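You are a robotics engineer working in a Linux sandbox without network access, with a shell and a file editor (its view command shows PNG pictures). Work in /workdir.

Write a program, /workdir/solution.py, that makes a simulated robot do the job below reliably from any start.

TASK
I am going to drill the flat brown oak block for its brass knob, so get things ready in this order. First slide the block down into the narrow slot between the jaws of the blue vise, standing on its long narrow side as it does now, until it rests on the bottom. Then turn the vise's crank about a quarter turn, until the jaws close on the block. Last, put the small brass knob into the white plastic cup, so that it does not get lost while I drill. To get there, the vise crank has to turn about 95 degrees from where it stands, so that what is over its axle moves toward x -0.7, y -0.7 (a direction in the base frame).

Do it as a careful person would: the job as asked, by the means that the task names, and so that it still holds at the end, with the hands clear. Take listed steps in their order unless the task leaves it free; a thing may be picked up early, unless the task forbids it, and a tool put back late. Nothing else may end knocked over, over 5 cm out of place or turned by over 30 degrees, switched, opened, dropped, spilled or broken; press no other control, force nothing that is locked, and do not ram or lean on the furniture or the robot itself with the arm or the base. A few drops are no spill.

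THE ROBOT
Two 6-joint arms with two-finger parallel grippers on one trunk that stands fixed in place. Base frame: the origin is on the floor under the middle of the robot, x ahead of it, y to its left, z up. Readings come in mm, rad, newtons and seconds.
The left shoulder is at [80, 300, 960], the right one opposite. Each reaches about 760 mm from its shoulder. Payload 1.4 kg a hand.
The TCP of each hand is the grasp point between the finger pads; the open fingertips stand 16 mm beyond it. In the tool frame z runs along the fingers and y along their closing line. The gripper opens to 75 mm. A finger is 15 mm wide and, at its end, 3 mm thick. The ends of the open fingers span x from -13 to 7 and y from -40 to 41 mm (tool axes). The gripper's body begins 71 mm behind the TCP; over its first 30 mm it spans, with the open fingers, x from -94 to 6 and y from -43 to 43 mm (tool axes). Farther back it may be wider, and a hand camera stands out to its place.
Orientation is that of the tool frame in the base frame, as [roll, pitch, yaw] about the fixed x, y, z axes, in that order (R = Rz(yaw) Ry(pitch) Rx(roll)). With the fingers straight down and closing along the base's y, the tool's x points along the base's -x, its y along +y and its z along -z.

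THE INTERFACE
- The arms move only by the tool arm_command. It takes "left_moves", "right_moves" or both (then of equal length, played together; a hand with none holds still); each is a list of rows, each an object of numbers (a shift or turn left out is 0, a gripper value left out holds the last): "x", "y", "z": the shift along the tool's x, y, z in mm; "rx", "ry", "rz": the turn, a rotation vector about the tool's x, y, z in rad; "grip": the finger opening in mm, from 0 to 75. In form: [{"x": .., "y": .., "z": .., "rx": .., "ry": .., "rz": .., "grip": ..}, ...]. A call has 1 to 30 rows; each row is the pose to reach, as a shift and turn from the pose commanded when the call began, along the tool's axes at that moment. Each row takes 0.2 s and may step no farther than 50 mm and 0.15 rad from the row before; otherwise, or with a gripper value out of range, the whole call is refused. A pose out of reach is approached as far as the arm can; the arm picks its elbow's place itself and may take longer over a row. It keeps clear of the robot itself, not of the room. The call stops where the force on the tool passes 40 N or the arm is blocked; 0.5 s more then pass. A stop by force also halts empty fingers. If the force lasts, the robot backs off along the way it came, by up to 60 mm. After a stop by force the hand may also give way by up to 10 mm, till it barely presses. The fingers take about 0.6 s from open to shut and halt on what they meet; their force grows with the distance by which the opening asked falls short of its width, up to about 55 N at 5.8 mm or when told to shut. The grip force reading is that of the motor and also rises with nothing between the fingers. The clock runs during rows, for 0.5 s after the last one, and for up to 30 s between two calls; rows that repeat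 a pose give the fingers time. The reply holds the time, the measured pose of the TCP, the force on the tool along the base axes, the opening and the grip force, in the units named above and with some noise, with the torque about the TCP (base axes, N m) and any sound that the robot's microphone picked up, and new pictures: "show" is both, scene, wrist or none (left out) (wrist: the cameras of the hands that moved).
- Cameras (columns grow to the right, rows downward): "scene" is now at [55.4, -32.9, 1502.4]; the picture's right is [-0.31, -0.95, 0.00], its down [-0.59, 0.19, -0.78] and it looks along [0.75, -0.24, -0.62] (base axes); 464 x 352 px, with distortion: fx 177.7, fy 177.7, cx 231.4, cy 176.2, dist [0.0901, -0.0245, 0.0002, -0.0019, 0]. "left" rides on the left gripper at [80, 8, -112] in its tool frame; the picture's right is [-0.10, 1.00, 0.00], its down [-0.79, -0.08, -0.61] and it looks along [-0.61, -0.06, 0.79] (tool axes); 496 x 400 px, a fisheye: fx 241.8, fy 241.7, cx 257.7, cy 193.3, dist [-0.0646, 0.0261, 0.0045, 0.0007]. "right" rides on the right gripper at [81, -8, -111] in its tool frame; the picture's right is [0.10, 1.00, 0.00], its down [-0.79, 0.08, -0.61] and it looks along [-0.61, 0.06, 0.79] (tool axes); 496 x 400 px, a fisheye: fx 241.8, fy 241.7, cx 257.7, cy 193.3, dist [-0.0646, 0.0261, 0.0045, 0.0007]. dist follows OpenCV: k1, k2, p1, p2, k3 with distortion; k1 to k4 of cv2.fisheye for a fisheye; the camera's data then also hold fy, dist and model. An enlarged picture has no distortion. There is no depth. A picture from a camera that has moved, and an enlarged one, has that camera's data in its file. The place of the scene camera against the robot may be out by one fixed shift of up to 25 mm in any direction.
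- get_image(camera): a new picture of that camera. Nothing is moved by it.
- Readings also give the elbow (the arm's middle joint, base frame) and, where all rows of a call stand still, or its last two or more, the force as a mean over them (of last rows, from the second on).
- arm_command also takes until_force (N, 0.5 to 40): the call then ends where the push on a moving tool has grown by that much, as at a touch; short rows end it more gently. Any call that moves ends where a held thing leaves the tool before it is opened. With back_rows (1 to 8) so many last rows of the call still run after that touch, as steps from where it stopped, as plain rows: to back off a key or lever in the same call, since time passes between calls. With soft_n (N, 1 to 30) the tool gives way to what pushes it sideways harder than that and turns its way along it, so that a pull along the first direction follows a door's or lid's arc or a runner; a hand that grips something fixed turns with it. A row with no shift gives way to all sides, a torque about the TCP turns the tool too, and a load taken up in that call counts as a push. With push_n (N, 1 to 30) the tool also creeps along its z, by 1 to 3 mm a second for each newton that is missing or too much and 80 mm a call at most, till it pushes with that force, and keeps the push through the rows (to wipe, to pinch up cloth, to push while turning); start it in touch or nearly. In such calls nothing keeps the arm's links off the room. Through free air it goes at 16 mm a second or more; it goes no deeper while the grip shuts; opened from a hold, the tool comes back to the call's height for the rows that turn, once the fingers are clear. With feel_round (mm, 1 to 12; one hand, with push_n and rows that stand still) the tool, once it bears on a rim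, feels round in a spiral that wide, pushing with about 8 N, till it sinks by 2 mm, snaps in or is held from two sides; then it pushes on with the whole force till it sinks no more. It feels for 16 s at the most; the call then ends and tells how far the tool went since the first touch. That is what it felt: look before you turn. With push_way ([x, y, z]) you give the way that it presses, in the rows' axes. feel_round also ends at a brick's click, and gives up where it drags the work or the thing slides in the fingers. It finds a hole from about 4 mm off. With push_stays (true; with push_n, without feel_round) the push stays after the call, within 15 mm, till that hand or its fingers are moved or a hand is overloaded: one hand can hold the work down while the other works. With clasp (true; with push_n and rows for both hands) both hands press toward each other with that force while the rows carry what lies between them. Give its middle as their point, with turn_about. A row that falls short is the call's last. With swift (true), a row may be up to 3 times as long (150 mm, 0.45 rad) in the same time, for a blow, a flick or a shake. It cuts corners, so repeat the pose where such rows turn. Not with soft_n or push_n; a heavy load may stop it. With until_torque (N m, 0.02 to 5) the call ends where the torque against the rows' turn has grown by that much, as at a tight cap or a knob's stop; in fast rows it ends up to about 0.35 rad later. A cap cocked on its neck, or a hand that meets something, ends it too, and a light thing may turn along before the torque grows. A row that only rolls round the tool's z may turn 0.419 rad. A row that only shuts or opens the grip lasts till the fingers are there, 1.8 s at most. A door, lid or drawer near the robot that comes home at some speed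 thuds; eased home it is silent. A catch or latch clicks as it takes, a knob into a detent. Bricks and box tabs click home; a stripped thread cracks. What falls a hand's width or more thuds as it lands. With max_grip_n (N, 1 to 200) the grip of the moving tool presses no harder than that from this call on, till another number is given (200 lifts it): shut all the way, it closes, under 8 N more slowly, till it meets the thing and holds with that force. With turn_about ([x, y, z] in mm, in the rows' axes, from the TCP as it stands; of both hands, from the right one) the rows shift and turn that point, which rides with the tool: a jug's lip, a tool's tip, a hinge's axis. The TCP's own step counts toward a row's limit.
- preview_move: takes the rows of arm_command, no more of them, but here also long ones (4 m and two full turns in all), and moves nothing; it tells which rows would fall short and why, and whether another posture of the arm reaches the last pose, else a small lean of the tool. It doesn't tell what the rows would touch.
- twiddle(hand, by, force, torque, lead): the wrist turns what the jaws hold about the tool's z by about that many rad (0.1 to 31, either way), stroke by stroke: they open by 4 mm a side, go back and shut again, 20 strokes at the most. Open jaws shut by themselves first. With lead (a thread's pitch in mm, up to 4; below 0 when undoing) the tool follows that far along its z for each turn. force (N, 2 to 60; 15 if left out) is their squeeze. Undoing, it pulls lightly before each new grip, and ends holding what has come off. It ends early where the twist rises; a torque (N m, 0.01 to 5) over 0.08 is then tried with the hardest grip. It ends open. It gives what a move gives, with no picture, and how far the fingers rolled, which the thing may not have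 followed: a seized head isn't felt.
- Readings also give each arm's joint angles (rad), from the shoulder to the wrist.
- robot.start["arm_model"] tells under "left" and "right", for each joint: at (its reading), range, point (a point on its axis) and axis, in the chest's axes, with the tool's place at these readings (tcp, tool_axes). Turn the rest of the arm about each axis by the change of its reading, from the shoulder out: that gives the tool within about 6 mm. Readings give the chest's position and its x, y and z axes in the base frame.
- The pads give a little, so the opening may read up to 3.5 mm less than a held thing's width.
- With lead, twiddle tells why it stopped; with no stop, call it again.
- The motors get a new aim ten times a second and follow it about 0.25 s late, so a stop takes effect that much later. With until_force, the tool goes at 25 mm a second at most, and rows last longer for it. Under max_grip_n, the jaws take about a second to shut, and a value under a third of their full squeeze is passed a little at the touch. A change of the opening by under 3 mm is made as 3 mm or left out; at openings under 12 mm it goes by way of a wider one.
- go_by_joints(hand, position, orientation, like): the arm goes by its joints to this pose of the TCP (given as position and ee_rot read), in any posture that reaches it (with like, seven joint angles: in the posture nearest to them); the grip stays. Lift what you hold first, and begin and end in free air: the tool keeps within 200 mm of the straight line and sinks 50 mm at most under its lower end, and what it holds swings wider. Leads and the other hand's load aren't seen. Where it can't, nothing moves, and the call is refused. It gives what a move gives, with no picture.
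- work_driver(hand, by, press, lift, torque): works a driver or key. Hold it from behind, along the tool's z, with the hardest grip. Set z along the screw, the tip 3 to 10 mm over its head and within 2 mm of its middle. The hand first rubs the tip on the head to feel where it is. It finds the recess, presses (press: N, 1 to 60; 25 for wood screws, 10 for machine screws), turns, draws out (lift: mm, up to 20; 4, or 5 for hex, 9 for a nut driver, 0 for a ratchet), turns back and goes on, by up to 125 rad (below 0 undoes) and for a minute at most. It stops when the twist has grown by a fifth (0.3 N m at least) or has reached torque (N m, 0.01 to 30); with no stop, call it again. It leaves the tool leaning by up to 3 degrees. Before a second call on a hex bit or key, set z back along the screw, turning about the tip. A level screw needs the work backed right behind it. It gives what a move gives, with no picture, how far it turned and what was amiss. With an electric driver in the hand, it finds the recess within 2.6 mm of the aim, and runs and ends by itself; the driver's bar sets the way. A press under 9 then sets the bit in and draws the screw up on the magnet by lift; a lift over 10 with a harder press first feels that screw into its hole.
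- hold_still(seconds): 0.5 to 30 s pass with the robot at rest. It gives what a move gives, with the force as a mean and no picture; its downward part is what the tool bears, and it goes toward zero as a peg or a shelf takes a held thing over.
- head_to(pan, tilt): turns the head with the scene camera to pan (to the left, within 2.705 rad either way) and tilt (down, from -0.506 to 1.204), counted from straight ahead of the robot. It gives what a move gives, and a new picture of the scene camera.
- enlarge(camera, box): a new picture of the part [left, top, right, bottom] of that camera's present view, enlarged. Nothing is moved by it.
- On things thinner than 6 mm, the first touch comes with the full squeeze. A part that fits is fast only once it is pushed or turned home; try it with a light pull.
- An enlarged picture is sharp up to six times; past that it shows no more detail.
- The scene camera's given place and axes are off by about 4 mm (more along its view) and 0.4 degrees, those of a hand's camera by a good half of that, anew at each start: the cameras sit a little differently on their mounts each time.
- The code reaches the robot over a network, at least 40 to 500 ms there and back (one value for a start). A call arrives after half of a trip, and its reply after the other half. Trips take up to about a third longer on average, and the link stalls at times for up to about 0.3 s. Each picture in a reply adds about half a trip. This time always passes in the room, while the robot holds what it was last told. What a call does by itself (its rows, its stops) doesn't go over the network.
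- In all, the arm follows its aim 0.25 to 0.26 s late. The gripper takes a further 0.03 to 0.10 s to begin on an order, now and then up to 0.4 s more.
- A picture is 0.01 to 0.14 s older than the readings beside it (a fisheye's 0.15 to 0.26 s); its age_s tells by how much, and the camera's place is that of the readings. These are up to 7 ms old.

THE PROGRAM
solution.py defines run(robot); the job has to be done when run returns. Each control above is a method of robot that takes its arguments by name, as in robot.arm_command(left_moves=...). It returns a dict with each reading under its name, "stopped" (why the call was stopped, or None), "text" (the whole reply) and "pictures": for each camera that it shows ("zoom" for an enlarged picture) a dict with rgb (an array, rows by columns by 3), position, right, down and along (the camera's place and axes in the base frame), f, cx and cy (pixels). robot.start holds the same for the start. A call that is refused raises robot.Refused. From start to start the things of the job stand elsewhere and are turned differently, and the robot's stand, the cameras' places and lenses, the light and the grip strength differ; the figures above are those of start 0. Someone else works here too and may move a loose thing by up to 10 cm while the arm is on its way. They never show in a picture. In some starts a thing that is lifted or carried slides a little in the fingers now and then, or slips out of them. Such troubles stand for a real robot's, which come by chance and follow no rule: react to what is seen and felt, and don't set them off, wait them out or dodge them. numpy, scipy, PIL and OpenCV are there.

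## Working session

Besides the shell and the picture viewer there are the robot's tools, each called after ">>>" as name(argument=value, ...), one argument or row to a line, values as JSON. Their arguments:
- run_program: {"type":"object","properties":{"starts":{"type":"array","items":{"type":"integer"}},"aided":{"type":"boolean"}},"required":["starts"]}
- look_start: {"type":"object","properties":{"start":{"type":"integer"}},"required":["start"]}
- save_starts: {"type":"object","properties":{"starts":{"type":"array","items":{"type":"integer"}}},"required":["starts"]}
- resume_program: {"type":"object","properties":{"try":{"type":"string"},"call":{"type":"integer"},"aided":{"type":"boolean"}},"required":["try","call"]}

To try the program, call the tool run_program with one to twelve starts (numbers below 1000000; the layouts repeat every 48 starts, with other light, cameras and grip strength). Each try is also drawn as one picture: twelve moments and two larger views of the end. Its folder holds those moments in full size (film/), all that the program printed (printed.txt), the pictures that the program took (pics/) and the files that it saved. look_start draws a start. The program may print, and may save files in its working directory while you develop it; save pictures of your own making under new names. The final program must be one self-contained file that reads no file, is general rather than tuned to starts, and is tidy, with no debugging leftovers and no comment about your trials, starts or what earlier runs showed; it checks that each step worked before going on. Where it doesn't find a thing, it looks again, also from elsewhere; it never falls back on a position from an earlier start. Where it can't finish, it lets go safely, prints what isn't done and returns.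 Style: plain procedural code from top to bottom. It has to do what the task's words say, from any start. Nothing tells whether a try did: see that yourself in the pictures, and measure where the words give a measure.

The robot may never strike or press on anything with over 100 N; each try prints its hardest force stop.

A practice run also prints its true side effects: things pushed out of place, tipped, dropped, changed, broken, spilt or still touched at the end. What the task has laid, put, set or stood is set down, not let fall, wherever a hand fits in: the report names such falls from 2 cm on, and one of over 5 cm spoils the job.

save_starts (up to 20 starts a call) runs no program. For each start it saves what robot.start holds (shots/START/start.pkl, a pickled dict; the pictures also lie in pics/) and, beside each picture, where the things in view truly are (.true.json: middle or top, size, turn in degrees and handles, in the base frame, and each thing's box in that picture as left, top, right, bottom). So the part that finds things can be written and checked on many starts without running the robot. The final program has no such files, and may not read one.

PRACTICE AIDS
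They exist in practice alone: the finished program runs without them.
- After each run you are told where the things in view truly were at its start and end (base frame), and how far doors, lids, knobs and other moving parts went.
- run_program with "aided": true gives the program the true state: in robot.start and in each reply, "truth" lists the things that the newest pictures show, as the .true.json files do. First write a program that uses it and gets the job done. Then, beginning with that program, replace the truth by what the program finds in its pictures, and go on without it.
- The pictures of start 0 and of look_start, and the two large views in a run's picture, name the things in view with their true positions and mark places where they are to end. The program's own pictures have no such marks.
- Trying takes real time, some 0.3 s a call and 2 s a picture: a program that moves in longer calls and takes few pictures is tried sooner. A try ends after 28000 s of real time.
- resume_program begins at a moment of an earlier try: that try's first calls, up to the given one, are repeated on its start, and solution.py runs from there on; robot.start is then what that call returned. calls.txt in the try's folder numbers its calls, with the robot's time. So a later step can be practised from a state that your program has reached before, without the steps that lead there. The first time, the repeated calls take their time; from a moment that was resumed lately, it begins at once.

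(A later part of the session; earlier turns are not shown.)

```bash
cd /workdir && cat src/e_arm.py src/z_run.py
```

```text
# ---------------------------------------------------------------- the arms

SIDE = {"left": 1, "right": -1}
JOINT_LOW = np.array([-2.57, -1.52, 0.25, -1.52, 0.1, -2.04])
JOINT_HIGH = np.array([3.0, 2.04, 3.04, 1.52, 3.04, 2.04])
COMMAND_LOW, COMMAND_HIGH = JOINT_LOW + (0.02, 0.02, 0.11, 0.02, 0.02, 0.02), JOINT_HIGH - 0.02
JOINT_FRICTION = np.array([2.5, 8, 7, 4.5, 3.5, 2.5]) / 1000
JOINT_STIFFNESS = np.array([80, 80, 80, 10, 10, 10])
WRIST = np.array([-44, 0, -166.3])
UPPER_ARM, FOREARM = 264, 252.3

# For each arm: error is how far the hand truly lies from its reading (a shift, and a turn about the wrist);
# lag is how far each joint rests from its command apart from friction; way is the side friction holds it on.
# command is the pose last commanded; adrift is set where the robot has cut a command short.
arms = {hand: dict(error=np.zeros(6), lag=np.zeros(6), way=np.zeros(6), held=None, adrift=False) for hand in SIDE}


def chain(hand, q):
    """The places of elbow, end of the forearm and wrist, and the tool's pose, at these joint angles."""
    side = SIDE[hand]
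    plane = shift(60, 300 * side, 960) @ turn(-side * q[0] * Z)
    slopes = np.array([np.pi / 2 - q[1], 1.811 - q[1] - q[2], np.pi / 2 - q[1] - q[2] - q[3]])
    links = np.c_[np.cos(slopes), np.zeros(3), np.sin(slopes)] * [[UPPER_ARM], [FOREARM], [74]]
    places = 20 * X + np.cumsum(links, axis=0)
    wrist = turn(-(slopes[2] + np.pi / 2) * Y) @ turn(side * (q[4] - np.pi / 2) * X) @ turn(side * q[5] * Z)
    return apply(plane, places), plane @ shift(places[2]) @ wrist @ turn(np.pi * Y) @ shift(-WRIST)


def read_joints(hand, pose):
    """The joint angles at which the tool reads this pose, and how much reach is left there in mm."""
    side = SIDE[hand]
    wrist = apply(pose, WRIST) - (60, 300 * side, 960)
    local = turn(-heading(wrist) * Z) @ pose
    slope, swing = np.arctan2(local[2, 2], local[0, 2]), np.arcsin(np.clip(local[1, 2], -1, 1))
    roll = heading((turn(-swing * X) @ turn((slope + np.pi / 2) * Y) @ local @ turn(np.pi * Y))[:3, 0])
    out, up = np.hypot(*wrist[:2]) - 20 - 74 * np.cos(slope), wrist[2] - 74 * np.sin(slope)
    bend = np.arccos(np.clip((out ** 2 + up ** 2 - UPPER_ARM ** 2 - FOREARM ** 2) / (2 * UPPER_ARM * FOREARM), -1, 1))
    lean = np.pi / 2 - np.arctan2(up, out) - np.arctan2(FOREARM * np.sin(bend), UPPER_ARM + FOREARM * np.cos(bend))
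    elbow = bend + 1.811 - np.pi / 2
    q = np.array([-side * heading(wrist), lean, elbow, wrap(np.pi / 2 - lean - elbow - slope),
                  np.pi / 2 + side * swing, side * roll])
    room = np.delete(np.minimum(q - JOINT_LOW, JOINT_HIGH - q), 2).min()
    return q, min(UPPER_ARM + FOREARM - np.hypot(out, up), 150 * room)


def from_shoulder(pose):
    """The heading from the right shoulder to a pose."""
    return heading(pose[:3, 3] - (60, -300, 0))


def with_error(pose, error):
    return shift(error[:3]) @ turned(pose, error[3:], WRIST)


def joints_for(hand, pose):
    """Like read_joints, for the pose that the tool is truly to have."""
    return read_joints(hand, with_error(pose, -arms[hand]["error"]))


def tool_at(hand, q):
    return with_error(chain(hand, q)[1], arms[hand]["error"])


def tool_pose(hand):
    return tool_at(hand, arms[hand]["q"])


def note(reply):
    for hand, arm in arms.items():
        rotation = Rotation.from_euler("xyz", reply[hand + "_ee_rot"])
        arm["read"] = shift(reply[hand + "_position"]) @ turn(rotation.as_rotvec())
        arm["q"] = np.delete(reply[hand + "_joint angles"], 2)
        arm["opening"] = reply[hand + "_gripper_width"]
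        arm["force"] = np.array(reply[hand + "_contact_force"])
    return reply


def forget_held(hand):
    name, seat = arms[hand]["held"]
    arms[hand]["held"], world[name] = None, tool_pose(hand) @ seat
    return name


def row_of(step):
    return dict(zip(("x", "y", "z", "rx", "ry", "rz"), np.r_[step[:3, 3], turn_of(step)].tolist()))


def levers(hand, q, point=(0, 0, 0)):
    """How far a point of the tool moves for a turn of each joint."""
    here = apply(chain(hand, q)[1], point)
    return np.array([apply(chain(hand, q + 1e-4 * axis)[1], point) - here for axis in np.eye(6)]) / 1e-4


def force_lag(hand, q, point, force):
    """How far the joints have to be commanded ahead for a point of the tool to exert a force."""
    return levers(hand, q, point) @ force / 1000 / JOINT_STIFFNESS


def send(robot, hand, commands, **options):
    """Command joint angles one after another. Raises Collision if the robot stops on the way."""
    arm = arms[hand]
    poses = [arm["command"]]
    for q in commands:
        start, end = poses[-1], chain(hand, q)[1]
        rows = int(max(norm((end - start)[:3, 3]) / 45, norm(turn_of(inv(start) @ end)) / 0.14)) + 1
        poses += [between(start, end, (row + 1) / rows) for row in range(rows)]
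    for first in range(1, len(poses), 30):
        batch = poses[first:first + 30]
        rows = [row_of(inv(arm["command"]) @ pose) for pose in batch]
        reply = note(robot.arm_command(**{hand + "_moves": rows}, **options))
        stopped = reply["stopped"]
        arm["command"] = arm["read"] if stopped else batch[-1]
        arm["adrift"] = not stopped and (arm["adrift"] or "out of reach" in reply["text"])
        if stopped:
            arm["lag"], arm["way"] = np.zeros(6), np.zeros(6)
        if arm["held"] and (arm["opening"] < 8 or "left the tool" in (stopped or "")):
            raise Trouble(f"the {forget_held(hand)} has slipped out of the fingers")
        if stopped:
            raise Collision(stopped)


def follow(robot, hand, path, free=True, **options):
    """Move through joint angles, commanding ahead for load and friction. In free air the lag is learnt anew."""
    arm = arms[hand]
    commands = []
    for step, q in zip(np.diff([arm["q"]] + list(path), axis=0), path):
        arm["way"] = np.clip(arm["way"] + step / 0.003, -1, 1)
        commands.append(np.clip(q + arm["lag"] + JOINT_FRICTION * arm["way"], COMMAND_LOW, COMMAND_HIGH))
    send(robot, hand, commands, **options)
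    if free:
        arm["lag"] = np.clip(commands[-1] - arm["q"] - JOINT_FRICTION * arm["way"], -0.1, 0.1)


def move(robot, hand, goal, step=25, within=3.0, tries=2, free=True, **options):
    """Take the tool straight to a pose, and correct until it reads within so many mm of it."""
    for _ in range(tries):
        start = tool_pose(hand)
        rows = int(max(norm((goal - start)[:3, 3]), 250 * norm(turn_of(inv(start) @ goal))) / step) + 1
        path = [joints_for(hand, between(start, goal, (row + 1) / rows)) for row in range(rows)]
        if path[-1][1] < -6:
            raise OutOfReach("a pose is out of the arm's reach")
        follow(robot, hand, [q for q, _ in path], free, **options)
        miss = inv(goal) @ tool_pose(hand)
        if max(norm(miss[:3, 3]), 80 * norm(turn_of(miss))) < within:
            break


def set_grip(robot, hand, opening, **options):
    arm = arms[hand]
    if note(robot.arm_command(**{hand + "_moves": [{"grip": float(opening)}]}, **options))["stopped"]:
        arm["command"] = arm["read"]
    return arm["opening"]


def open_fingers(robot, hand, opening):
    for _ in range(4):
        if set_grip(robot, hand, opening) > opening - 4:
            return
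    raise Trouble("the fingers do not open")


# ---------------------------------------------------------------- keeping clear

def hand_balls(hand, opening):
    """Balls (x, y, z, radius) that enclose fingers, gripper and camera."""
    finger = [(-3, 1, 10, 7), (-5, 3, -4, 11), (-7, 6, -24, 13), (-26, 6, -24, 13),
              (-8, 9, -48, 15), (-42, 9, -44, 15), (-76, 9, -54, 16)]
    balls = [(x, side * (opening / 2 + y), z, r) for x, y, z, r in finger for side in (-1, 1)]
    balls += [(x, y, -82, 19) for x in (-11, -44, -77) for y in (-42, 0, 42)]
    balls += [(-44, 0, -130, 42), (-44, 0, -170, 45), (-95, 0, -125, 24), (20, 0, -125, 12), (50, 0, -125, 12)]
    return np.array(balls + [(84, 8 * SIDE[hand], -119, 19)], float)


def obstacles(apart=(), bench=True):
    """Boxes (inverse pose, low corner, high corner) round the furniture and the things that are known."""
    top = BENCH_IN_VISE
    fixed = [((-61, -55, 7), (61, 55, JAW_TOP)), ((-69, -34, -58), (134, 34, 29)),
             ((0, -72, top), (156, 72, top + 18)), ((-173, -11, -39), (-60, 11, -17))]
    if bench:
        fixed += [((BENCH_EDGE, -1200, top - 42), (700, 120, top)), ((-15, -1200, -900), (700, 120, top)),
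                  ((-130, 135, -900), (700, 700, top + 15))]
    boxes = [(inv(world["vise"]), low, high) for low, high in fixed]
    loose = {"crank": [((-224, -11, 64), (-158, 11, 86)), ((-170, -6, 0), (-157, 6, 70))],
             "block": [(-BLOCK_HALF, BLOCK_HALF)], "knob": [((-15, -15, -14), (15, 15, 14))],
             "cup": [((-42, -24, -50), (42, 24, 50)), ((-24, -42, -50), (24, 42, 50)), ((-34, -34, -50), (34, 34, 50))]}
    boxes += [(inv(world[name]), low, high) for name in loose if name in world and name not in apart
              for low, high in loose[name]]
    return [np.array(part, float) for part in zip(*boxes)]


def gap(points, boxes):
    """Each point's distance from the nearest box, below zero inside one."""
    poses, low, high = boxes
    local = points @ poses[:, :3, :3].transpose(0, 2, 1) + poses[:, None, :3, 3]
    beyond = np.maximum(low[:, None] - local, local - high[:, None])
    return (norm(np.maximum(beyond, 0), axis=2) + np.minimum(beyond.max(axis=2), 0)).min(axis=0)


def clearance(hand, q, boxes, opening=75, fingers=True):
    """How far hand and forearm stay from the boxes at these joint angles."""
    places, pose = chain(hand, q)
    balls = hand_balls(hand, opening)[0 if fingers else 14:]
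    links = np.vstack([np.linspace(places[0], places[1], 4), places[1:].mean(axis=0)]) + arms[hand]["error"][:3]
    points = np.vstack([apply(with_error(pose, arms[hand]["error"]), balls[:, :3]), links])
    return (gap(points, boxes) - np.r_[balls[:, 3], np.full(len(links), 45)]).min()


def leeway(hand, poses, boxes, **hand_state):
    """The least of clearance and spare reach over some poses."""
    least = np.inf
    for pose in poses:
        q, spare = joints_for(hand, pose)
        least = min(least, spare if spare < 0 else min(spare, clearance(hand, q, boxes, **hand_state)))
    return least


def go_by_joints(robot, hand, q):
    """Command joint angles outright, which also makes the commanded pose known again."""
    arm, pose = arms[hand], chain(hand, np.clip(q, COMMAND_LOW, COMMAND_HIGH))[1]
    angles = Rotation.from_matrix(pose[:3, :3]).as_euler("xyz")
    reply = note(robot.go_by_joints(hand=hand, position=pose[:3, 3].tolist(), orientation=angles.tolist(),
                                    like=np.insert(q, 2, 0).tolist()))
    arm.update(command=arm["read"] if reply["stopped"] else pose, lag=np.zeros(6), way=np.zeros(6), adrift=False)


def travel(robot, hand, goal):
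    """Go to joint angles by a way that is raised, or swings round first or last, as it takes to pass well clear."""
    if arms[hand]["adrift"]:
        go_by_joints(robot, hand, arms[hand]["q"])
    start, boxes = arms[hand]["q"], obstacles()
    swing = (goal - start) * (1, 0, 0, 0, 0, 0)
    ways = []
    for rise, (first, last) in itertools.product((0, 0.08, 0.16, 0.26, 0.38), ((0, 0), (1, 0), (0, 1))):
        lift = np.array([0, -rise, 0, rise, 0, 0])
        stops = [start, start + lift, start + lift + first * swing, goal + lift - last * swing, goal + lift, goal]
        path = np.vstack([np.linspace(a, b, int(np.abs((b - a) * (1.5, 1.3, 1, 0.7, 0.7, 0.6)).max() / 0.075) + 2)[1:]
                          for a, b in zip(stops, stops[1:]) if np.any(a != b)])
        room = np.array([clearance(hand, q, boxes) for q in path])
        if room.min() >= min(clearance(hand, start, boxes), room[-1], 15) - 5:
            lack = np.maximum(45 - room, 0)
            ways.append((-lack.max() - 0.1 * lack.sum() - 10 * rise - 8 * (first + last), path))
    if not ways:
        raise Trouble("the arm has no clear way")
    follow(robot, hand, best_of(ways)[1])
    if arms[hand]["adrift"]:
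        go_by_joints(robot, hand, goal)


def park_pose(hand):
    return shift(230, 520 * SIDE[hand], 1050) @ tool(0.9 * SIDE[hand], 0.3)


def is_parked(hand):
    return norm((arms[hand]["read"] - park_pose(hand))[:3, 3]) < 60


def park(robot, hand):
    if not is_parked(hand):
        travel(robot, hand, read_joints(hand, park_pose(hand))[0])


def withdraw(robot, hand, rise, back):
    """Take the hand up, then back along its fingers, and park it."""
    start = tool_pose(hand)
    raised = shift(rise * Z) @ start @ shift(0, 0, -0.3 * rise)
    poses = [between(start, raised, share) for share in (0.25, 0.5, 0.75, 1)]
    poses += [raised @ shift(0, 0, -share * back) for share in (0.15, 0.35, 0.65, 1)]
    follow(robot, hand, [joints_for(hand, pose)[0] for pose in poses])
    park(robot, hand)


def raise_and_park_both(robot):
    if is_parked("left") and is_parked("right"):
        return
    rises = {hand + "_moves": [row_of(shift(arm["read"][2, :3] * rise)) for rise in (40, 80, 120, 150)]
             for hand, arm in arms.items()}
    robot.arm_command(**rises)
    for hand in arms:
        go_by_joints(robot, hand, read_joints(hand, park_pose(hand))[0])


# ---------------------------------------------------------------- looking with a hand's camera

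BENCH_TOP = [box(COVER, (BENCH_EDGE, -1000, BENCH_IN_VISE - 40), (600, 110, BENCH_IN_VISE - 1))]


def sight(robot, hand, name, first=False, overhead=False):
    """Fit a thing and the vise in the hand's picture, and with overhead in the head camera's too.

    This corrects the hand's error and the thing's pose, or how it sits in the hand if it is held.
    Returns whether the thing was seen about where it was expected; if not, nothing is changed.
    """
    arm = arms[hand]
    carried, seat = arm["held"] or (None, None)
    views = [view_of(robot.get_image(camera=hand)["pictures"][hand])]
    mount, read = inv(arm["read"]) @ views[0]["pose"], chain(hand, arm["q"])[1]
    if overhead:
        views.append(close_up(robot, [tool_pose(hand)[:3, 3], world["vise"][:3, 3] + 30 * Z], 75))
    others = [key for key in ("block", "knob", "cup") if key != name and (key in world or key == carried)]
    shapes = [SHAPES[name], VISE, hand_shape(arm["opening"]), BENCH_TOP] + [covering(SHAPES[key]) for key in others]

    def layout(x):
        pose = with_error(read, arm["error"] + x[:6])
        if name == carried:
            thing = pose @ turn(x[9:]) @ seat @ shift(x[6:9])
        elif name == "crank":
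            thing = shift(x[6:9]) @ world[name] @ turn(x[9] * X)
        else:
            thing = shift(x[6:9]) @ turned(world[name], x[9] * Z * has_heading(name, world[name]))
        rest = [pose @ seat if key == carried else world[key] for key in others]
        return [pose @ mount] + [view["pose"] for view in views[1:]], [thing, world["vise"], pose, world["vise"]] + rest

    def in_hand(x):
        thing, _, pose, *_ = layout(x)[1]
        return inv(pose) @ thing

    spread = [14, 14, 14, 0.05, 0.05, 0.05] if first else [4, 4, 4, 0.015, 0.015, 0.015]
    if name == carried:
        spread += [12, 1.5, 6, 0.05, 0.2, 0.05] if first else [4, 1.5, 4, 0.025, 0.08, 0.025]
    else:
        spread += [0.7, 0.7, 0.7, 0.08 if first else 0.03] if name == "crank" else [3, 3, 1.5, 0.03]
    x, support = fit(views, shapes, layout, spread, blurs=(8, 4) if first else (5,))
    cameras, poses = layout(x)
    vise_shows = np.sum(outline(views[0], shapes, inv(cameras[0]) @ np.array(poses))["body"] == 1) > 30
    thing, vise = max(support[0, 0], support[:, 0].mean()), support[0, 1]
    least = 0.7 if first and not vise_shows else 0.6 if name == carried or (first and name != "crank") else 0.52
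    if thing < least or (vise_shows and vise < 0.4):
        return False
    if name != carried and arm["error"].any() and norm((in_hand(x) - in_hand(0 * x))[:3, 3]) > 30:
        return False
    arm["error"] = arm["error"] + x[:6]
    if name == carried:
        arm["held"] = name, in_hand(x)
    else:
        world[name] = poses[0]
    return True


def must_see(robot, hand, name, first=False, overhead=False):
    if not (sight(robot, hand, name, first, overhead) or sight(robot, hand, name, True, overhead)):
        raise Trouble(f"the {name} is not where it was")


def close_in(robot, hand, name, poses, opening):
    """Bring the open hand through three poses that are given from a thing, and look at the thing from each."""
    far, near, last = poses
    set_grip(robot, hand, opening)
    travel(robot, hand, joints_for(hand, world[name] @ far)[0])
    planned = joints_for(hand, world[name] @ last)[1]
    must_see(robot, hand, name, first=True)
    if joints_for(hand, world[name] @ last)[1] < min(4, planned - 8):
        raise OutOfReach(f"the {name} is farther off than it seemed")
    move(robot, hand, world[name] @ near)
    must_see(robot, hand, name)
    for _ in range(3):
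        move(robot, hand, world[name] @ last, step=12, within=1.5, tries=3)
        must_see(robot, hand, name)
        miss = norm((inv(world[name] @ last) @ tool_pose(hand))[:3, 3])
        if miss < 2.2:
            break
    if miss > 8:
        raise Trouble(f"the hand does not get to the {name}")


def eye_over_bench(robot, swing):
    """Hold the right hand high over the bench. Returns its camera's view, placed by the vise if that shows."""
    toward = from_shoulder(world["vise"] @ shift(120, -280)) + swing
    pose = shift(60, -300, bench_height() + 200) @ turn(toward * Z) @ shift(380) @ tool(-swing, 0.45)
    travel(robot, "right", joints_for("right", pose)[0])
    view = view_of(robot.get_image(camera="right")["pictures"]["right"])

    def correction(x):
        return with_error(arms["right"]["read"], x) @ inv(arms["right"]["read"])

    x, support = fit([view], [VISE], lambda x: ([correction(x) @ view["pose"]], [world["vise"]]), [14] * 3 + [0.05] * 3)
    x = x if support[0, 0] > 0.4 else arms["right"]["error"]
    return dict(view, pose=correction(x) @ view["pose"], correction=correction(x), hand="right")


def find_on_bench(robot, name):
    """Look for a loose thing with the head, again more closely, and then with the hand from two sides."""
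    if search_bench(robot, name) or search_bench(robot, name, parts=3):
        return
    found = any(search_bench(robot, name, eye_over_bench(robot, swing), parts=3) for swing in (-0.3, 0.3))
    park(robot, "right")
    if not found:
        raise Trouble(f"the {name} is not to be seen")


# ---------------------------------------------------------------- the job

def put_back(robot):
    """Set the held thing down where it was taken from."""
    set_grip(robot, holder(), 0, max_grip_n=200)
    place, here = arms[holder()]["resting_place"], held_pose()
    near = norm((here - place)[:2, 3]) < 40 or here[2, 3] < place[2, 3] + 35
    height = place[2, 3] + 20 if near else in_slot(0, JAW_TOP + 14)[2, 3]
    for pose in (here, place):
        goals = [shift((height - pose[2, 3]) * Z - back * world["vise"][:3, 1]) @ pose for back in range(0, 100, 5)]
        carry(robot, next((goal for goal in goals if spare_reach(goal) > 0), goals[0]), step=15, tries=1)
    set_down(robot, place)
    let_go(robot)


def clear_hands(robot, keep):
    """Back out of the work and park. The hand sets down what it holds unless that is the thing to keep."""
    for hand, arm in arms.items():
        if arm["held"] and arm["held"][0] != keep:
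            put_back(robot)
        if not is_parked(hand):
            if not arm["held"]:
                open_fingers(robot, hand, max(arm["opening"], 50))
            withdraw(robot, hand, 40 if hand == "right" and abs(arm["read"][2, 1]) < 0.7 else 0, 70)


def recover(robot, keep):
    for _ in range(3):
        try:
            return clear_hands(robot, keep)
        except (Trouble, robot.Refused) as trouble:
            print("While clearing the hands:", trouble)


def persist(robot, step, patience):
    """Repeat a step until it reports success. Each go uses up patience: more for trouble, most for a collision."""
    while patience > 0:
        try:
            if step(robot):
                return True
            patience -= 1
        except (Trouble, robot.Refused) as trouble:
            print("Trouble:", trouble)
            patience -= 6 if isinstance(trouble, Collision) else 2
            if "vise" in world:
                recover(robot, keep="knob" if patience > 0 else None)
            if not isinstance(trouble, OutOfReach):
                for arm in arms.values():
                    arm["error"] = np.zeros(6)
    return False


def survey(robot):
    raise_and_park_both(robot)
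    find_vise(robot)
    world["crank goal"] = look_at_crank(robot) + CRANK_TURN
    return True


def run(robot):
    note(robot.start)
    for arm in arms.values():
        arm["command"] = arm["read"]
    steps = [("the block is not in the vise", block_into_vise, 16),
             ("the crank is not turned", lambda robot: turn_crank(robot, world["crank goal"]), 8),
             ("the knob is not in the cup", knob_into_cup, 12)]
    if persist(robot, survey, 6):
        while steps and persist(robot, *steps[0][1:]):
            steps.pop(0)
    undone = [complaint for complaint, _, _ in steps]
    if not undone and not block_is_in_slot(robot):
        undone = ["the block is no longer in the vise"]
    print("Not done: " + ", ".join(undone) + "." if undone else "Done.")
```

```bash
cd /workdir && cat src/g_crank.py src/h_knob.py; cat t34.py; cat lib.py | head -60; cat hooks.py | head -120
```

```text
# ---------------------------------------------------------------- the crank

CRANK_TURN, CRANK_SLACK = rad(95), rad(7)
CRANK_PULL, CRANK_DRAG = 27, 0.12
HANDLE = shift(-196, 0, CRANK_RADIUS)


def look_at_crank(robot):
    """Note the crank's pose as the head camera sees it, and return its angle from straight up."""
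    for margin in (50, 110):
        view = close_up(robot, apply(world["vise"], [(-190, -90, -110), (-190, 90, 60)]), margin)
        support, angle = best_of(crank_in(view, guess) for guess in rad(np.arange(-180, 180, 30)))
        if support > 0.6:
            world["crank"] = crank_pose(world["vise"], angle)
            return wrap(angle)
    raise Trouble("the crank is not to be seen")


def hand_angle():
    """How far round the crank's axle the left hand is from straight above it."""
    _, y, z = (inv(world["vise"] @ AXLE) @ tool_pose("left"))[:3, 3]
    return np.arctan2(-y, z)


def crank_grip(start, end):
    """The left tool's pose on the crank: fingers as straight along the handle as the arm can keep through the turn."""
    boxes = obstacles(["crank"])
    for pitch in rad((82, 75)):
        grip = HANDLE @ turn(-np.pi / 4 * X) @ tool(0, pitch)
        poses = [crank_pose(world["vise"], angle) @ shift(-back) @ grip
                 for angle in np.linspace(start, end, 5) for back in (0, 50)]
        if leeway("left", poses, boxes, opening=50) > 28:
            break
    return grip


def lead_handle(robot, grip, angles, pulls):
    """Lead the handle through these angles while pulling along it with these forces."""
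    path = []
    for angle, pull in np.broadcast(angles, pulls):
        crank = crank_pose(world["vise"], angle)
        q = joints_for("left", crank @ grip)[0]
        path.append(q + force_lag("left", q, (0, 0, 0), -pull * crank[:3, :3] @ (1, CRANK_DRAG, 0)))
    follow(robot, "left", path, free=False)


def grip_on_handle():
    return inv(crank_pose(world["vise"], hand_angle())) @ tool_pose("left")


def reading_ahead(robot):
    """How far the loaded hand's reading runs ahead of the crank, as the hand's camera shows."""
    error, read = arms["left"]["error"], hand_angle()
    world["crank"] = crank_pose(world["vise"], read - rad(4))
    sight(robot, "left", "crank", first=True)
    arms["left"]["error"] = error
    return read - turn_of(inv(world["vise"]) @ world["crank"])[0]


def wind(robot, goal):
    """Turn the gripped crank on. A steady pull takes up the spindle's play, so that the jaw follows without jumping."""
    arm, axle = arms["left"], world["vise"][:3, 0]
    grip, aim, pull, ahead = grip_on_handle(), hand_angle(), CRANK_PULL - 3, None
    lead_handle(robot, grip, aim, np.linspace(0, pull, 13)[1:])
    for _ in range(40):
        if ahead is None and hand_angle() > goal - rad(9):
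            ahead = reading_ahead(robot)
        rest = goal + (ahead or 0) - hand_angle()
        if rest < rad(0.7) or aim > hand_angle() + rad(20) or arm["adrift"]:
            break
        grip = between(grip, grip_on_handle(), 0.6)
        lack = CRANK_PULL - arm["force"] @ axle
        pulls = np.linspace(pull, np.clip(pull + 0.6 * lack, 15, 40), 5)[1:]
        stretch = 0 if lack > 5 and pull < 40 else np.clip(rest, rad(1.5), rad(6.4))
        lead_handle(robot, grip, aim + stretch * np.linspace(0.25, 1, 4), pulls)
        aim, pull = aim + stretch, pulls[-1]
    lead_handle(robot, grip, aim, np.linspace(pull, np.clip(pull - arm["force"] @ axle, 0, 10), 16)[1:])


def nudge(robot, goal):
    """Push a shaking crank on in short steps, with its handle loose between the fingers."""
    grip, aim = grip_on_handle(), hand_angle()
    while aim < goal + rad(10) and hand_angle() < goal:
        lead_handle(robot, grip, aim + rad(np.arange(1, 7)), 0)
        aim += rad(6)


def turn_crank(robot, goal):
    """One go at the crank, unless it is there already. Returns whether it has reached the goal angle."""
    arm, angle = arms["left"], look_at_crank(robot)
    if wrap(goal - angle) < CRANK_SLACK:
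        return True
    grip = crank_grip(angle, goal)
    close_in(robot, "left", "crank", [grip @ shift(0, 0, -back) for back in (95, 50, 0)], 60)
    if not 17 < set_grip(robot, "left", 0, max_grip_n=200) < 25:
        raise Trouble("the fingers did not close on the crank's handle")
    lag = arm["lag"]
    for _ in range(4):
        try:
            wind(robot, goal + rad(2))
            break
        except Collision as stop:
            arm["lag"] = lag
            if "blocked" not in str(stop):
                open_fingers(robot, "left", 34)
                nudge(robot, goal)
                break
    open_fingers(robot, "left", 55)
    world["crank"] = crank_pose(world["vise"], hand_angle())
    withdraw(robot, "left", 0, 62)
    return wrap(goal - look_at_crank(robot)) < CRANK_SLACK


# ---------------------------------------------------------------- the knob

PINCH = np.array([-1.5, 0, 10.5])
KNOB_OPENING, CUP_OPENING = 56, 42


def knob_poses():
    """The tool's poses, from the knob, on the way to a pinch of its thick part: as steep as the arm can reach."""
    knob = world["knob"]
    pinch = apply(knob, (0, 0, -4))
    plans = []
    for askew, pitch in itertools.product(rad((0, 15, -15, 30, -30, 45, -45)), rad((25, 32, 39, 46, 52))):
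        grip = shift(pinch) @ tool(from_shoulder(knob) + askew, pitch) @ shift(-PINCH)
        poses = [shift(rise * Z) @ grip @ shift(0, 0, -back) for rise, back in ((70, 40), (25, 15), (5, 0), (-7, 0))]
        room = min(leeway("right", poses, obstacles(["knob"]), fingers=False),
                   leeway("right", poses, obstacles(["knob"], bench=False), opening=KNOB_OPENING))
        oblique = abs(knob[:3, 2] @ grip[:3, 1] * (knob[:3, 2] @ np.cross(Z, grip[:3, 1])))
        plans.append((min(room, 22) - 10 * abs(askew) - 5 * pitch - 25 * oblique, [inv(knob) @ pose for pose in poses]))
    rating, poses = best_of(plans)
    if rating < -20:
        raise Trouble("the knob can't be gripped where it is")
    return poses


def take_knob(robot):
    """Go down round the knob until the fingertips rest on the bench, and lift it."""
    *approach, grip = knob_poses()
    close_in(robot, "right", "knob", approach, KNOB_OPENING)
    move(robot, "right", world["knob"] @ grip, step=4, tries=1, free=False)
    must_see(robot, "right", "knob")
    grasp(robot, "right", "knob", 10, 38)
    move(robot, "right", shift(20 * Z) @ tool_pose("right") @ shift(0, 0, -15), step=8, tries=1)


def room_in_cup(pose):
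    """How far the hand stays from the cup's wall, for a pose from the cup's middle."""
    balls = hand_balls("right", CUP_OPENING)
    x, y, z = apply(pose, balls[:, :3]).T
    wall = np.clip(z, -50, 50)
    return (np.hypot(np.hypot(x, y) - 39 - 0.06 * wall, z - wall) - balls[:, 3]).min()


def cup_entry():
    """The tool's poses, from the cup, over the rim and as deep inside as the hand fits."""
    cup, boxes = world["cup"], obstacles(["cup"])
    entries = []
    for pitch, ahead in itertools.product(rad(np.arange(20, 91, 5)), (0, 5, 10)):
        over = shift(0, 0, 50 + 32) @ turn(from_shoulder(cup) * Z) @ shift(ahead) @ tool(0, pitch) @ shift(-PINCH)
        if room_in_cup(over) > 8:
            poses = (shift(0, 0, -depth) @ over for depth in range(0, 100, 4))
            inside = list(itertools.takewhile(lambda pose: room_in_cup(pose) > 7, poses))[-1]
            room = leeway("right", [cup @ over, cup @ inside], boxes)
            if room > 5:
                entries.append((2 * min(room, 15) - inside[2, 3] - 0.3 * ahead, (over, inside)))
    if not entries:
        raise Trouble("the cup is out of reach")
    return best_of(entries)[1]


def lower_into_cup(robot):
    over, inside = cup_entry()
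    start, goal = tool_pose("right"), world["cup"] @ over
    before = shift(-70 * turn(from_shoulder(goal) * Z)[:3, 0] + 15 * Z) @ goal
    if leeway("right", [between(start, before, share) for share in (0.2, 0.4, 0.6, 0.8)], obstacles(), opening=35) < 20:
        travel(robot, "right", joints_for("right", before)[0])
    move(robot, "right", before, step=18)
    must_see(robot, "right", "cup", first=True)
    over, inside = cup_entry()
    move(robot, "right", world["cup"] @ over, step=15, within=2)
    must_see(robot, "right", "cup")
    move(robot, "right", world["cup"] @ between(over, inside, 0.6), step=8, within=2)
    move(robot, "right", world["cup"] @ inside, step=6, tries=1)
    if norm((held_pose() - world["cup"])[:2, 3]) > 22:
        raise Trouble("the knob is not over the cup's opening")
    bear(-1)
    let_go(robot, CUP_OPENING)
    move(robot, "right", shift(15 * Z) @ world["cup"] @ over, step=10, tries=1)
    move(robot, "right", before, tries=1)
    park(robot, "right")


def knob_is_in_cup(robot):
    """Whether the knob was last known within the cup's rim, and is not to be seen on the bench."""
    last = world.pop("knob", None)
    find_on_bench(robot, "cup")
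    if last is None or norm((last - world["cup"])[:2, 3]) > 35 or search_bench(robot, "knob"):
        return False
    world["knob"] = last
    return True


def knob_into_cup(robot):
    """One go at the knob, unless it is in the cup already. Returns whether it is in."""
    if knob_is_in_cup(robot):
        return True
    if not arms["right"]["held"]:
        find_on_bench(robot, "knob")
        take_knob(robot)
    lower_into_cup(robot)
    return knob_is_in_cup(robot)
from lib import *
world['vise']=shift(767+16,40+14,958+3)@turn(rad(-45)*Z); V=world['vise']
world['cup']=V@shift(142,-226.5,-27); world['knob']=V@shift(10.5,-413.5,-64)
arms['right']['error']=np.r_[22,18,4,0,0,0.]
b=V@shift(29.4,-217.9,-39.1)@turn(rad(90-44.1)*Z); world['block']=b
print(np.degrees(np.arccos(-slot_grip()[2,2])))
for p in (88,92,96):
  g=END_GRIP@tool(0,rad(p))
  for P in [b@x for x in approach_of(g)]+[shift(25*Z)@b@g]:
    q,s=joints_for('right',P); B=hand_balls('right',58); pl,pose=chain('right',q); gp=gap(apply(with_error(pose,arms['right']['error']),B[:,:3]),obstacles(['block']))-B[:,3]
    print(p,'spare %.0f clear %.0f'%(s,clearance('right',q,obstacles(['block']),58)),B[gp.argmin()],gp.min().round())
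import glob,json,time,sys
exec(''.join(open(f).read() for f in sorted(glob.glob('/workdir/src/[a-z]_*.py'))))
def load(f):
    c=json.load(open(f.replace('.png','.json')))
    c['rgb']=cv2.imread(f)[:,:,::-1].copy(); return view_of(c)
def draw(v,shapes,poses,cam=None,sc=1,im=None,col=None):
    if im is None: im=cv2.resize(np.asarray(v['rgb'])[:,:,::-1],None,fx=sc,fy=sc,interpolation=cv2.INTER_CUBIC)
    m=outline(v,shapes,inv(v['pose'] if cam is None else cam)@np.array(poses),4/sc**.5)
    if len(m['body']):
      o,g=edge_offsets(v,m,2)
      for u,k in zip(m['pixel'],g&(abs(o)<1.8)): cv2.circle(im,(int(round(((u[0]+.5)*sc-.5)*4)),int(round(((u[1]+.5)*sc-.5)*4))),4,col or ((0,255,0) if k else (0,0,255)),-1,cv2.LINE_AA,2)
    return im
def tile(ims,cols):
    H=max(i.shape[0] for i in ims); W=max(i.shape[1] for i in ims)
    M=np.zeros((H*((len(ims)+cols-1)//cols),W*min(cols,len(ims)),3),np.uint8)
    for k,i in enumerate(ims): M[k//cols*H:k//cols*H+i.shape[0],k%cols*W:k%cols*W+i.shape[1]]=i
    return M
def tvise(T):
    v=np.array(T['vise jaws']['top'],float)
    for c in [(731.3,-66.4),(731.3,4.3),(695.9,-31.1),(766.6,39.6),(564,270)]:
        if norm(v[:2]-c)<2: v[:2]=c
    return shift(v)@turn(rad(T['vise jaws']['yaw']+90)*Z)
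np.set_printoptions(suppress=True,precision=1,linewidth=170)

# ---- DEV HOOKS
import time as _time, traceback as _tb
np.set_printoptions(suppress=True,precision=1,linewidth=200)
TR={}; NOW=[0]; NC=[0]; LAST={}
class Spy:
    def __init__(s,r): s.r=r; s.start=r.start; s.Refused=r.Refused; s.take(r.start)
    def take(s,x):
        t=x.get('truth')
        if t:
            for y in (t.get('things',t) if isinstance(t,dict) else t): TR[y['name']]=dict(y,t=x.get('t',NOW[0]))
        NOW[0]=x.get('t',NOW[0])
        if 'out of reach' in x.get('text',''): P('OOR',[l for l in x['text'].split('\n') if 'out of reach' in l][0][:5]+x['text'].split('as far as the arm can:')[1].split('\n')[0][-110:])
        if x.get('stopped'): P('STOP',x['stopped'][:110])
        return x
    def __getattr__(s,k):
        def f(**a): NC[0]+=1; return s.take(getattr(s.r,k)(**a))
        return f
LOG=[]
def P(*a):
    LOG.append('%5.1f c%d '%(NOW[0],NC[0])+' '.join(str(x) for x in a)); open('log.txt','a').write(LOG[-1]+'\n')
def tv():
    t=TR['vise jaws']; v=np.array(t['top'],float)
    for c in [(731.3,-66.4),(731.3,4.3),(695.9,-31.1),(766.6,39.6),(564,270),(614,220)]:
        if norm(v[:2]-c)<2: v[:2]=c
    return shift(v)@turn(rad(t['yaw']+90)*Z)
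KEY={'block':'oak block','knob':'cabinet knob','cup':'oil measuring cup'}
def belief(name):
    h=holder() and arms[holder()]['held']; p=held_pose() if h and h[0]==name else world.get(name)
    if p is None: return '-'
    q=inv(world['vise'])@p
    if name=='crank': return 'angle %.1f'%np.degrees(turn_of(q)[0])+(' true %s jaw %s'%(TR['vise crank']['now'],TR.get('vise jaw',{}).get('now')) if 'vise crank' in TR else '')
    s='%s'%q[:3,3]+(' yaw %.1f tilt %.1f'%(np.degrees(wrap(heading(q[:3,0])-np.pi/2,np.pi)),np.degrees(np.arccos(min(1,abs(q[2,2]))))) if name=='block' else '')
    t=TR.get(KEY[name])
    if t and 'vise jaws' in TR:
        s+=' | true %s'%apply(inv(tv()),t['centre'])+(' yaw %.0f tilt %.0f'%(np.degrees(wrap(rad(t['yaw'])-heading(tv()[:3,1]),np.pi)),t.get('tilt',0)) if name=='block' else '')+(' old' if NOW[0]-t['t']>1.5 else '')
    return s
def draw(v,shapes,poses,cam):
    im=np.asarray(v['rgb'])[:,:,::-1].copy(); m=outline(v,shapes,inv(cam)@np.array(poses),5)
    if len(m['body']):
        o,g=edge_offsets(v,m,2.5)
        for u,k in zip(m['pixel'],g&(abs(o)<2)): cv2.circle(im,(int(round(u[0]*4)),int(round(u[1]*4))),4,(0,255,0) if k else (0,0,255),-1,cv2.LINE_AA,2)
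    return im
_fit=fit
def fit(views,shapes,layout,*a,**k):
    x,s=_fit(views,shapes,layout,*a,**k); LAST.update(lay0=layout(0*x),views=views,shapes=shapes,lay=layout(x),x=x,s=s); return x,s
def snap(tag):
    for i,(v,c) in enumerate(zip(LAST['views'],LAST['lay'][0])): cv2.imwrite('o%03d_%s%d.png'%(NC[0],tag,i),draw(v,LAST['shapes'],LAST['lay'][1],c))
def hook(name,after=None,before=None):
    if name not in globals(): return
    g=globals()[name]
    def f(*a,**k):
        if before: before(*a,**k)
        try: r=g(*a,**k)
        except Trouble as e:
            if not getattr(e,'told',0): P('TROUBLE in',name,str(e)[:80]); e.told=1
            raise
        if after: after(r,*a,**k)
        return r
    globals()[name]=f
def _sight(r,robot,hand,name,*a,**k):
    e=arms[hand]['error']; P('sight' if r else 'NOSIGHT',name,'sup',' '.join('%.2f'%x for x in LAST['s'][:,:2].ravel()),'d',LAST['x'][:3],'S%.0f'%norm((inv(LAST['lay'][1][2])@LAST['lay'][1][0]-inv(LAST['lay0'][1][2])@LAST['lay0'][1][0])[:3,3]),'err',e[:3],np.degrees(e[3:]),belief(name),'KNOB '+belief('knob') if name=='cup' else 'op %.1f'%arms[hand]['opening']); snap(name)
def _move(r,robot,hand,goal,**k):
    m=tool_pose(hand); P('  move',apply(inv(world['vise']),goal[:3,3]).round(),'miss',inv(world['vise'])[:3,:3]@(m-goal)[:3,3],'%.1f'%np.degrees(norm(turn_of(inv(m)@goal))),'lag',(1000*arms[hand]['lag']).round(),'F',arms[hand]['force'].round())
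hook('sight',_sight); hook('move',_move)
_send=send
def send(robot,hand,commands,**k):
    q0=arms[hand]['q']; lag=arms[hand]['lag']; _send(robot,hand,commands,**k)
    open('fol.txt','a').write(' '.join('%.4f'%x for x in np.r_[NC[0],SIDE[hand],len(commands),bool(arms[hand]['held']),q0,commands[-1],arms[hand]['q'],arms[hand]['way'],lag])+'\n')
hook('search_bench',lambda r,robot,name,*a,**k:P('find',name,r,belief(name)))
hook('block_is_in_slot',lambda r,robot:P('inslot',r,'%.2f'%LAST['s'][0,0],belief('block')))
hook('push_block',None,lambda robot,p:P('PUSH',(inv(world['vise'])@p[3])[:3,3],(inv(world['vise'])@p[-1])[:3,3]))
hook('set_grip',lambda r,robot,hand,o,**k:P('grip',o,'->',r))
_follow=follow
def follow(robot,hand,path,*a,**k):
    LAST['path']=path; return _follow(robot,hand,path,*a,**k)
def _tr(r,robot,hand,q):
    b=obstacles(); c=[clearance(hand,x,b) for x in LAST['path']]; P('travel',hand,len(c),'room %.0f %.0f %.0f'%(c[0],min(c),c[-1]))
hook('travel',_tr)
hook('turning_place',lambda r,h,e,g:P(h,'plan askew %.0f pitch %.0f back %.0f to'%(np.degrees(heading(g[:3,2])),np.degrees(np.arccos(-g[2,2])),-g[0,3]),(inv(world['vise'])@r)[:3,3]))
hook('look_at_crank',lambda r,robot:P('crank',belief('crank')))
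hook('wind',lambda r,robot,goal:P('wound read %.1f'%np.degrees(hand_angle()),belief('crank')))
hook('take_knob')
GT=[0]
def _g(r,robot,*a): GT[0]=NOW[0]
hook('grasp',_g)
def _fg(hand):
    if arms[hand]['opening']<33 and not(arms[hand]['opening']>31):
        n=arms[hand]['held'][0]; P('SLIP',n,'%.1f s after grip'%(NOW[0]-GT[0]),belief(n)); print(LOG[-1][:130])
hook('forget_held',None,_fg)
hook('let_go',lambda r,*a,**k:P('released'))
for _n in ('take_block','slide_into_slot','block_into_vise','survey','turn_crank','knob_into_cup','turn_block','lower_into_cup','clear_hands'): hook(_n)
_run=run
def run(robot):
    robot=Spy(robot)
    try: _run(robot)
    except Exception: P(_tb.format_exc()[-900:]); print('CRASH',LOG[-1][-150:].replace('\n',' '))
    P('end'); print('t %.0f calls %d'%(NOW[0],NC[0]),'; '.join(l.replace('stopped in ','').replace('the force on the tool passed its limit at','')[:75] for l in LOG if 'STOP' in l)[:300])
hook('way_to_vise',lambda r,s:P('WAY',(inv(world['vise'])@s)[:3,3],'->',(inv(world['vise'])@r[1])[:3,3]))
hook('swivel_into_seat',lambda r,robot:P('SWIVELLED'),lambda robot:P('SWIVEL spare %.1f'%spare_reach(in_slot(8,6,*SEATS[-1]))))
```

```bash
cd /workdir && cat src/a_geom.py; ls runs | tail -20; cat sumrun.sh lg.sh build.sh; cat runs/072_start21/printed.txt | head -120
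```

```text
"""Stand the oak block in the vise, turn the crank, put the brass knob into the cup.

Lengths are in mm and angles in rad. A pose is a 4 x 4 matrix.
"""
import itertools

import cv2
import numpy as np
from scipy.ndimage import gaussian_filter1d
from scipy.spatial import ConvexHull
from scipy.spatial.transform import Rotation

X, Y, Z = np.eye(3)
inv = np.linalg.inv
norm = np.linalg.norm
rad = np.radians


class Trouble(Exception):
    """A step did not go as planned."""


class Collision(Trouble):
    """The robot stopped a move because the hand met something."""


class OutOfReach(Trouble):
    """A plan has to be made anew, now that the hand's error is known."""


# ---------------------------------------------------------------- geometry

def shift(x, y=0.0, z=0.0):
    pose = np.eye(4)
    pose[:3, 3] = x if np.ndim(x) else (x, y, z)
    return pose


def turn(vector):
    pose = np.eye(4)
    pose[:3, :3] = cv2.Rodrigues(np.array(vector, float))[0]
    return pose


def turn_of(pose):
    return Rotation.from_matrix(pose[:3, :3]).as_rotvec()


def apply(pose, points):
    return np.asarray(points, float) @ pose[:3, :3].T + pose[:3, 3]


def turned(pose, vector, point=(0, 0, 0)):
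    """The pose turned about one of its own points, by a turn that is given in the outer axes."""
    pivot = apply(pose, point)
    return shift(pivot) @ turn(vector) @ shift(-pivot) @ pose


def heading(vector):
    return np.arctan2(vector[1], vector[0])


def wrap(angle, period=2 * np.pi):
    return (angle + period / 2) % period - period / 2


def between(start, end, share):
    pose = turn(share * turn_of(end @ inv(start))) @ start
    pose[:3, 3] = start[:3, 3] + share * (end[:3, 3] - start[:3, 3])
    return pose


def tool(yaw, pitch):
    """Fingers that close level and lean from straight down by pitch toward the heading yaw."""
    return turn(yaw * Z) @ turn((np.pi - pitch) * Y)

070_start95
071_start143
071_start191
071_start239
071_start287
071_start47
071_start95
072_start10
072_start1023
072_start1027
072_start1056
072_start186
072_start19
072_start21
072_start26
072_start42
072_start52
072_start72
072_start74
073_start21
#!/bin/bash
for d in /workdir/runs/$1_*; do echo "== ${d##*_} $(cat $d/res.txt 2>/dev/null)"; grep -E "OOR|STOP|TROUBLE|NOSIGHT|SLIP" $d/log.txt | grep -v " c1 " | sed 's/stopped in //; s/the force on the tool passed its limit at//' | cut -c1-120 | head -${2:-6}; done
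#!/bin/bash
# lg.sh run_start fromcall tocall [grep]
awk -v a=$2 -v b=$3 '{c=substr($2,2)+0} $2 ~ /^c[0-9]/ && c>=a && c<=b' runs/$1/log.txt | sed 's/  */ /g; s/\[ /[/g; s/\. / /g; s/\.\]/]/g; s/ lag \[[^]]*\]//; s/ err \[[^]]*\] \[[^]]*\]//' | grep -E "${4:-.}" | cut -c1-170
#!/bin/bash
cd /workdir; cat src/[a-z]_*.py > solution.py; [ "$1" = final ] || cat hooks.py $1 >> solution.py; python3 -m py_compile solution.py && wc -l solution.py
Trouble: stopped in row 3 (right hand): the force on the tool passed its limit at 40 N (the readings are from after the stop); the commanded pose is now the measured one
While clearing the hands: stopped in row 3 (right hand): the force on the tool passed its limit at 40 N (the readings are from after the stop); the commanded pose is now the measured one
While clearing the hands: stopped in row 3 (right hand): the force on the tool passed its limit at 40 N (the readings are from after the stop); the commanded pose is now the measured one
While clearing the hands: stopped in row 4 (right hand): the force on the tool passed its limit at 40 N (the readings are from after the stop); the commanded pose is now the measured one
Trouble: the block is not to be seen
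While clearing the hands: a pose is out of the arm's reach
While clearing the hands: a pose is out of the arm's reach
While clearing the hands: a pose is out of the arm's reach
Trouble: the block is not to be seen
While clearing the hands: a pose is out of the arm's reach
While clearing the hands: a pose is out of the arm's reach
While clearing the hands: a pose is out of the arm's reach
Trouble: the block is not to be seen
While clearing the hands: a pose is out of the arm's reach
While clearing the hands: a pose is out of the arm's reach
While clearing the hands: a pose is out of the arm's reach
Trouble: the block is not to be seen
While clearing the hands: a pose is out of the arm's reach
While clearing the hands: a pose is out of the arm's reach
While clearing the hands: a pose is out of the arm's reach
Trouble: the block is not to be seen
While clearing the hands: a pose is out of the arm's reach
While clearing the hands: a pose is out of the arm's reach
While clearing the hands: a pose is out of the arm's reach
Not done: the block is not in the vise, the crank is not turned, the knob is not in the cup.
t 358 calls 454  71.3 c70 STOP row 3 (right hand):  40 N (the readings are from after the;  75.8 c74 STOP row 3 (right hand):  40 N (the readings are from after the;  80.9 c78 STOP row 3 (right hand):  40 N (the readings are from after the;  85.8 c82 STOP row 4 (right hand):  40 N (the readings are from after the
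```

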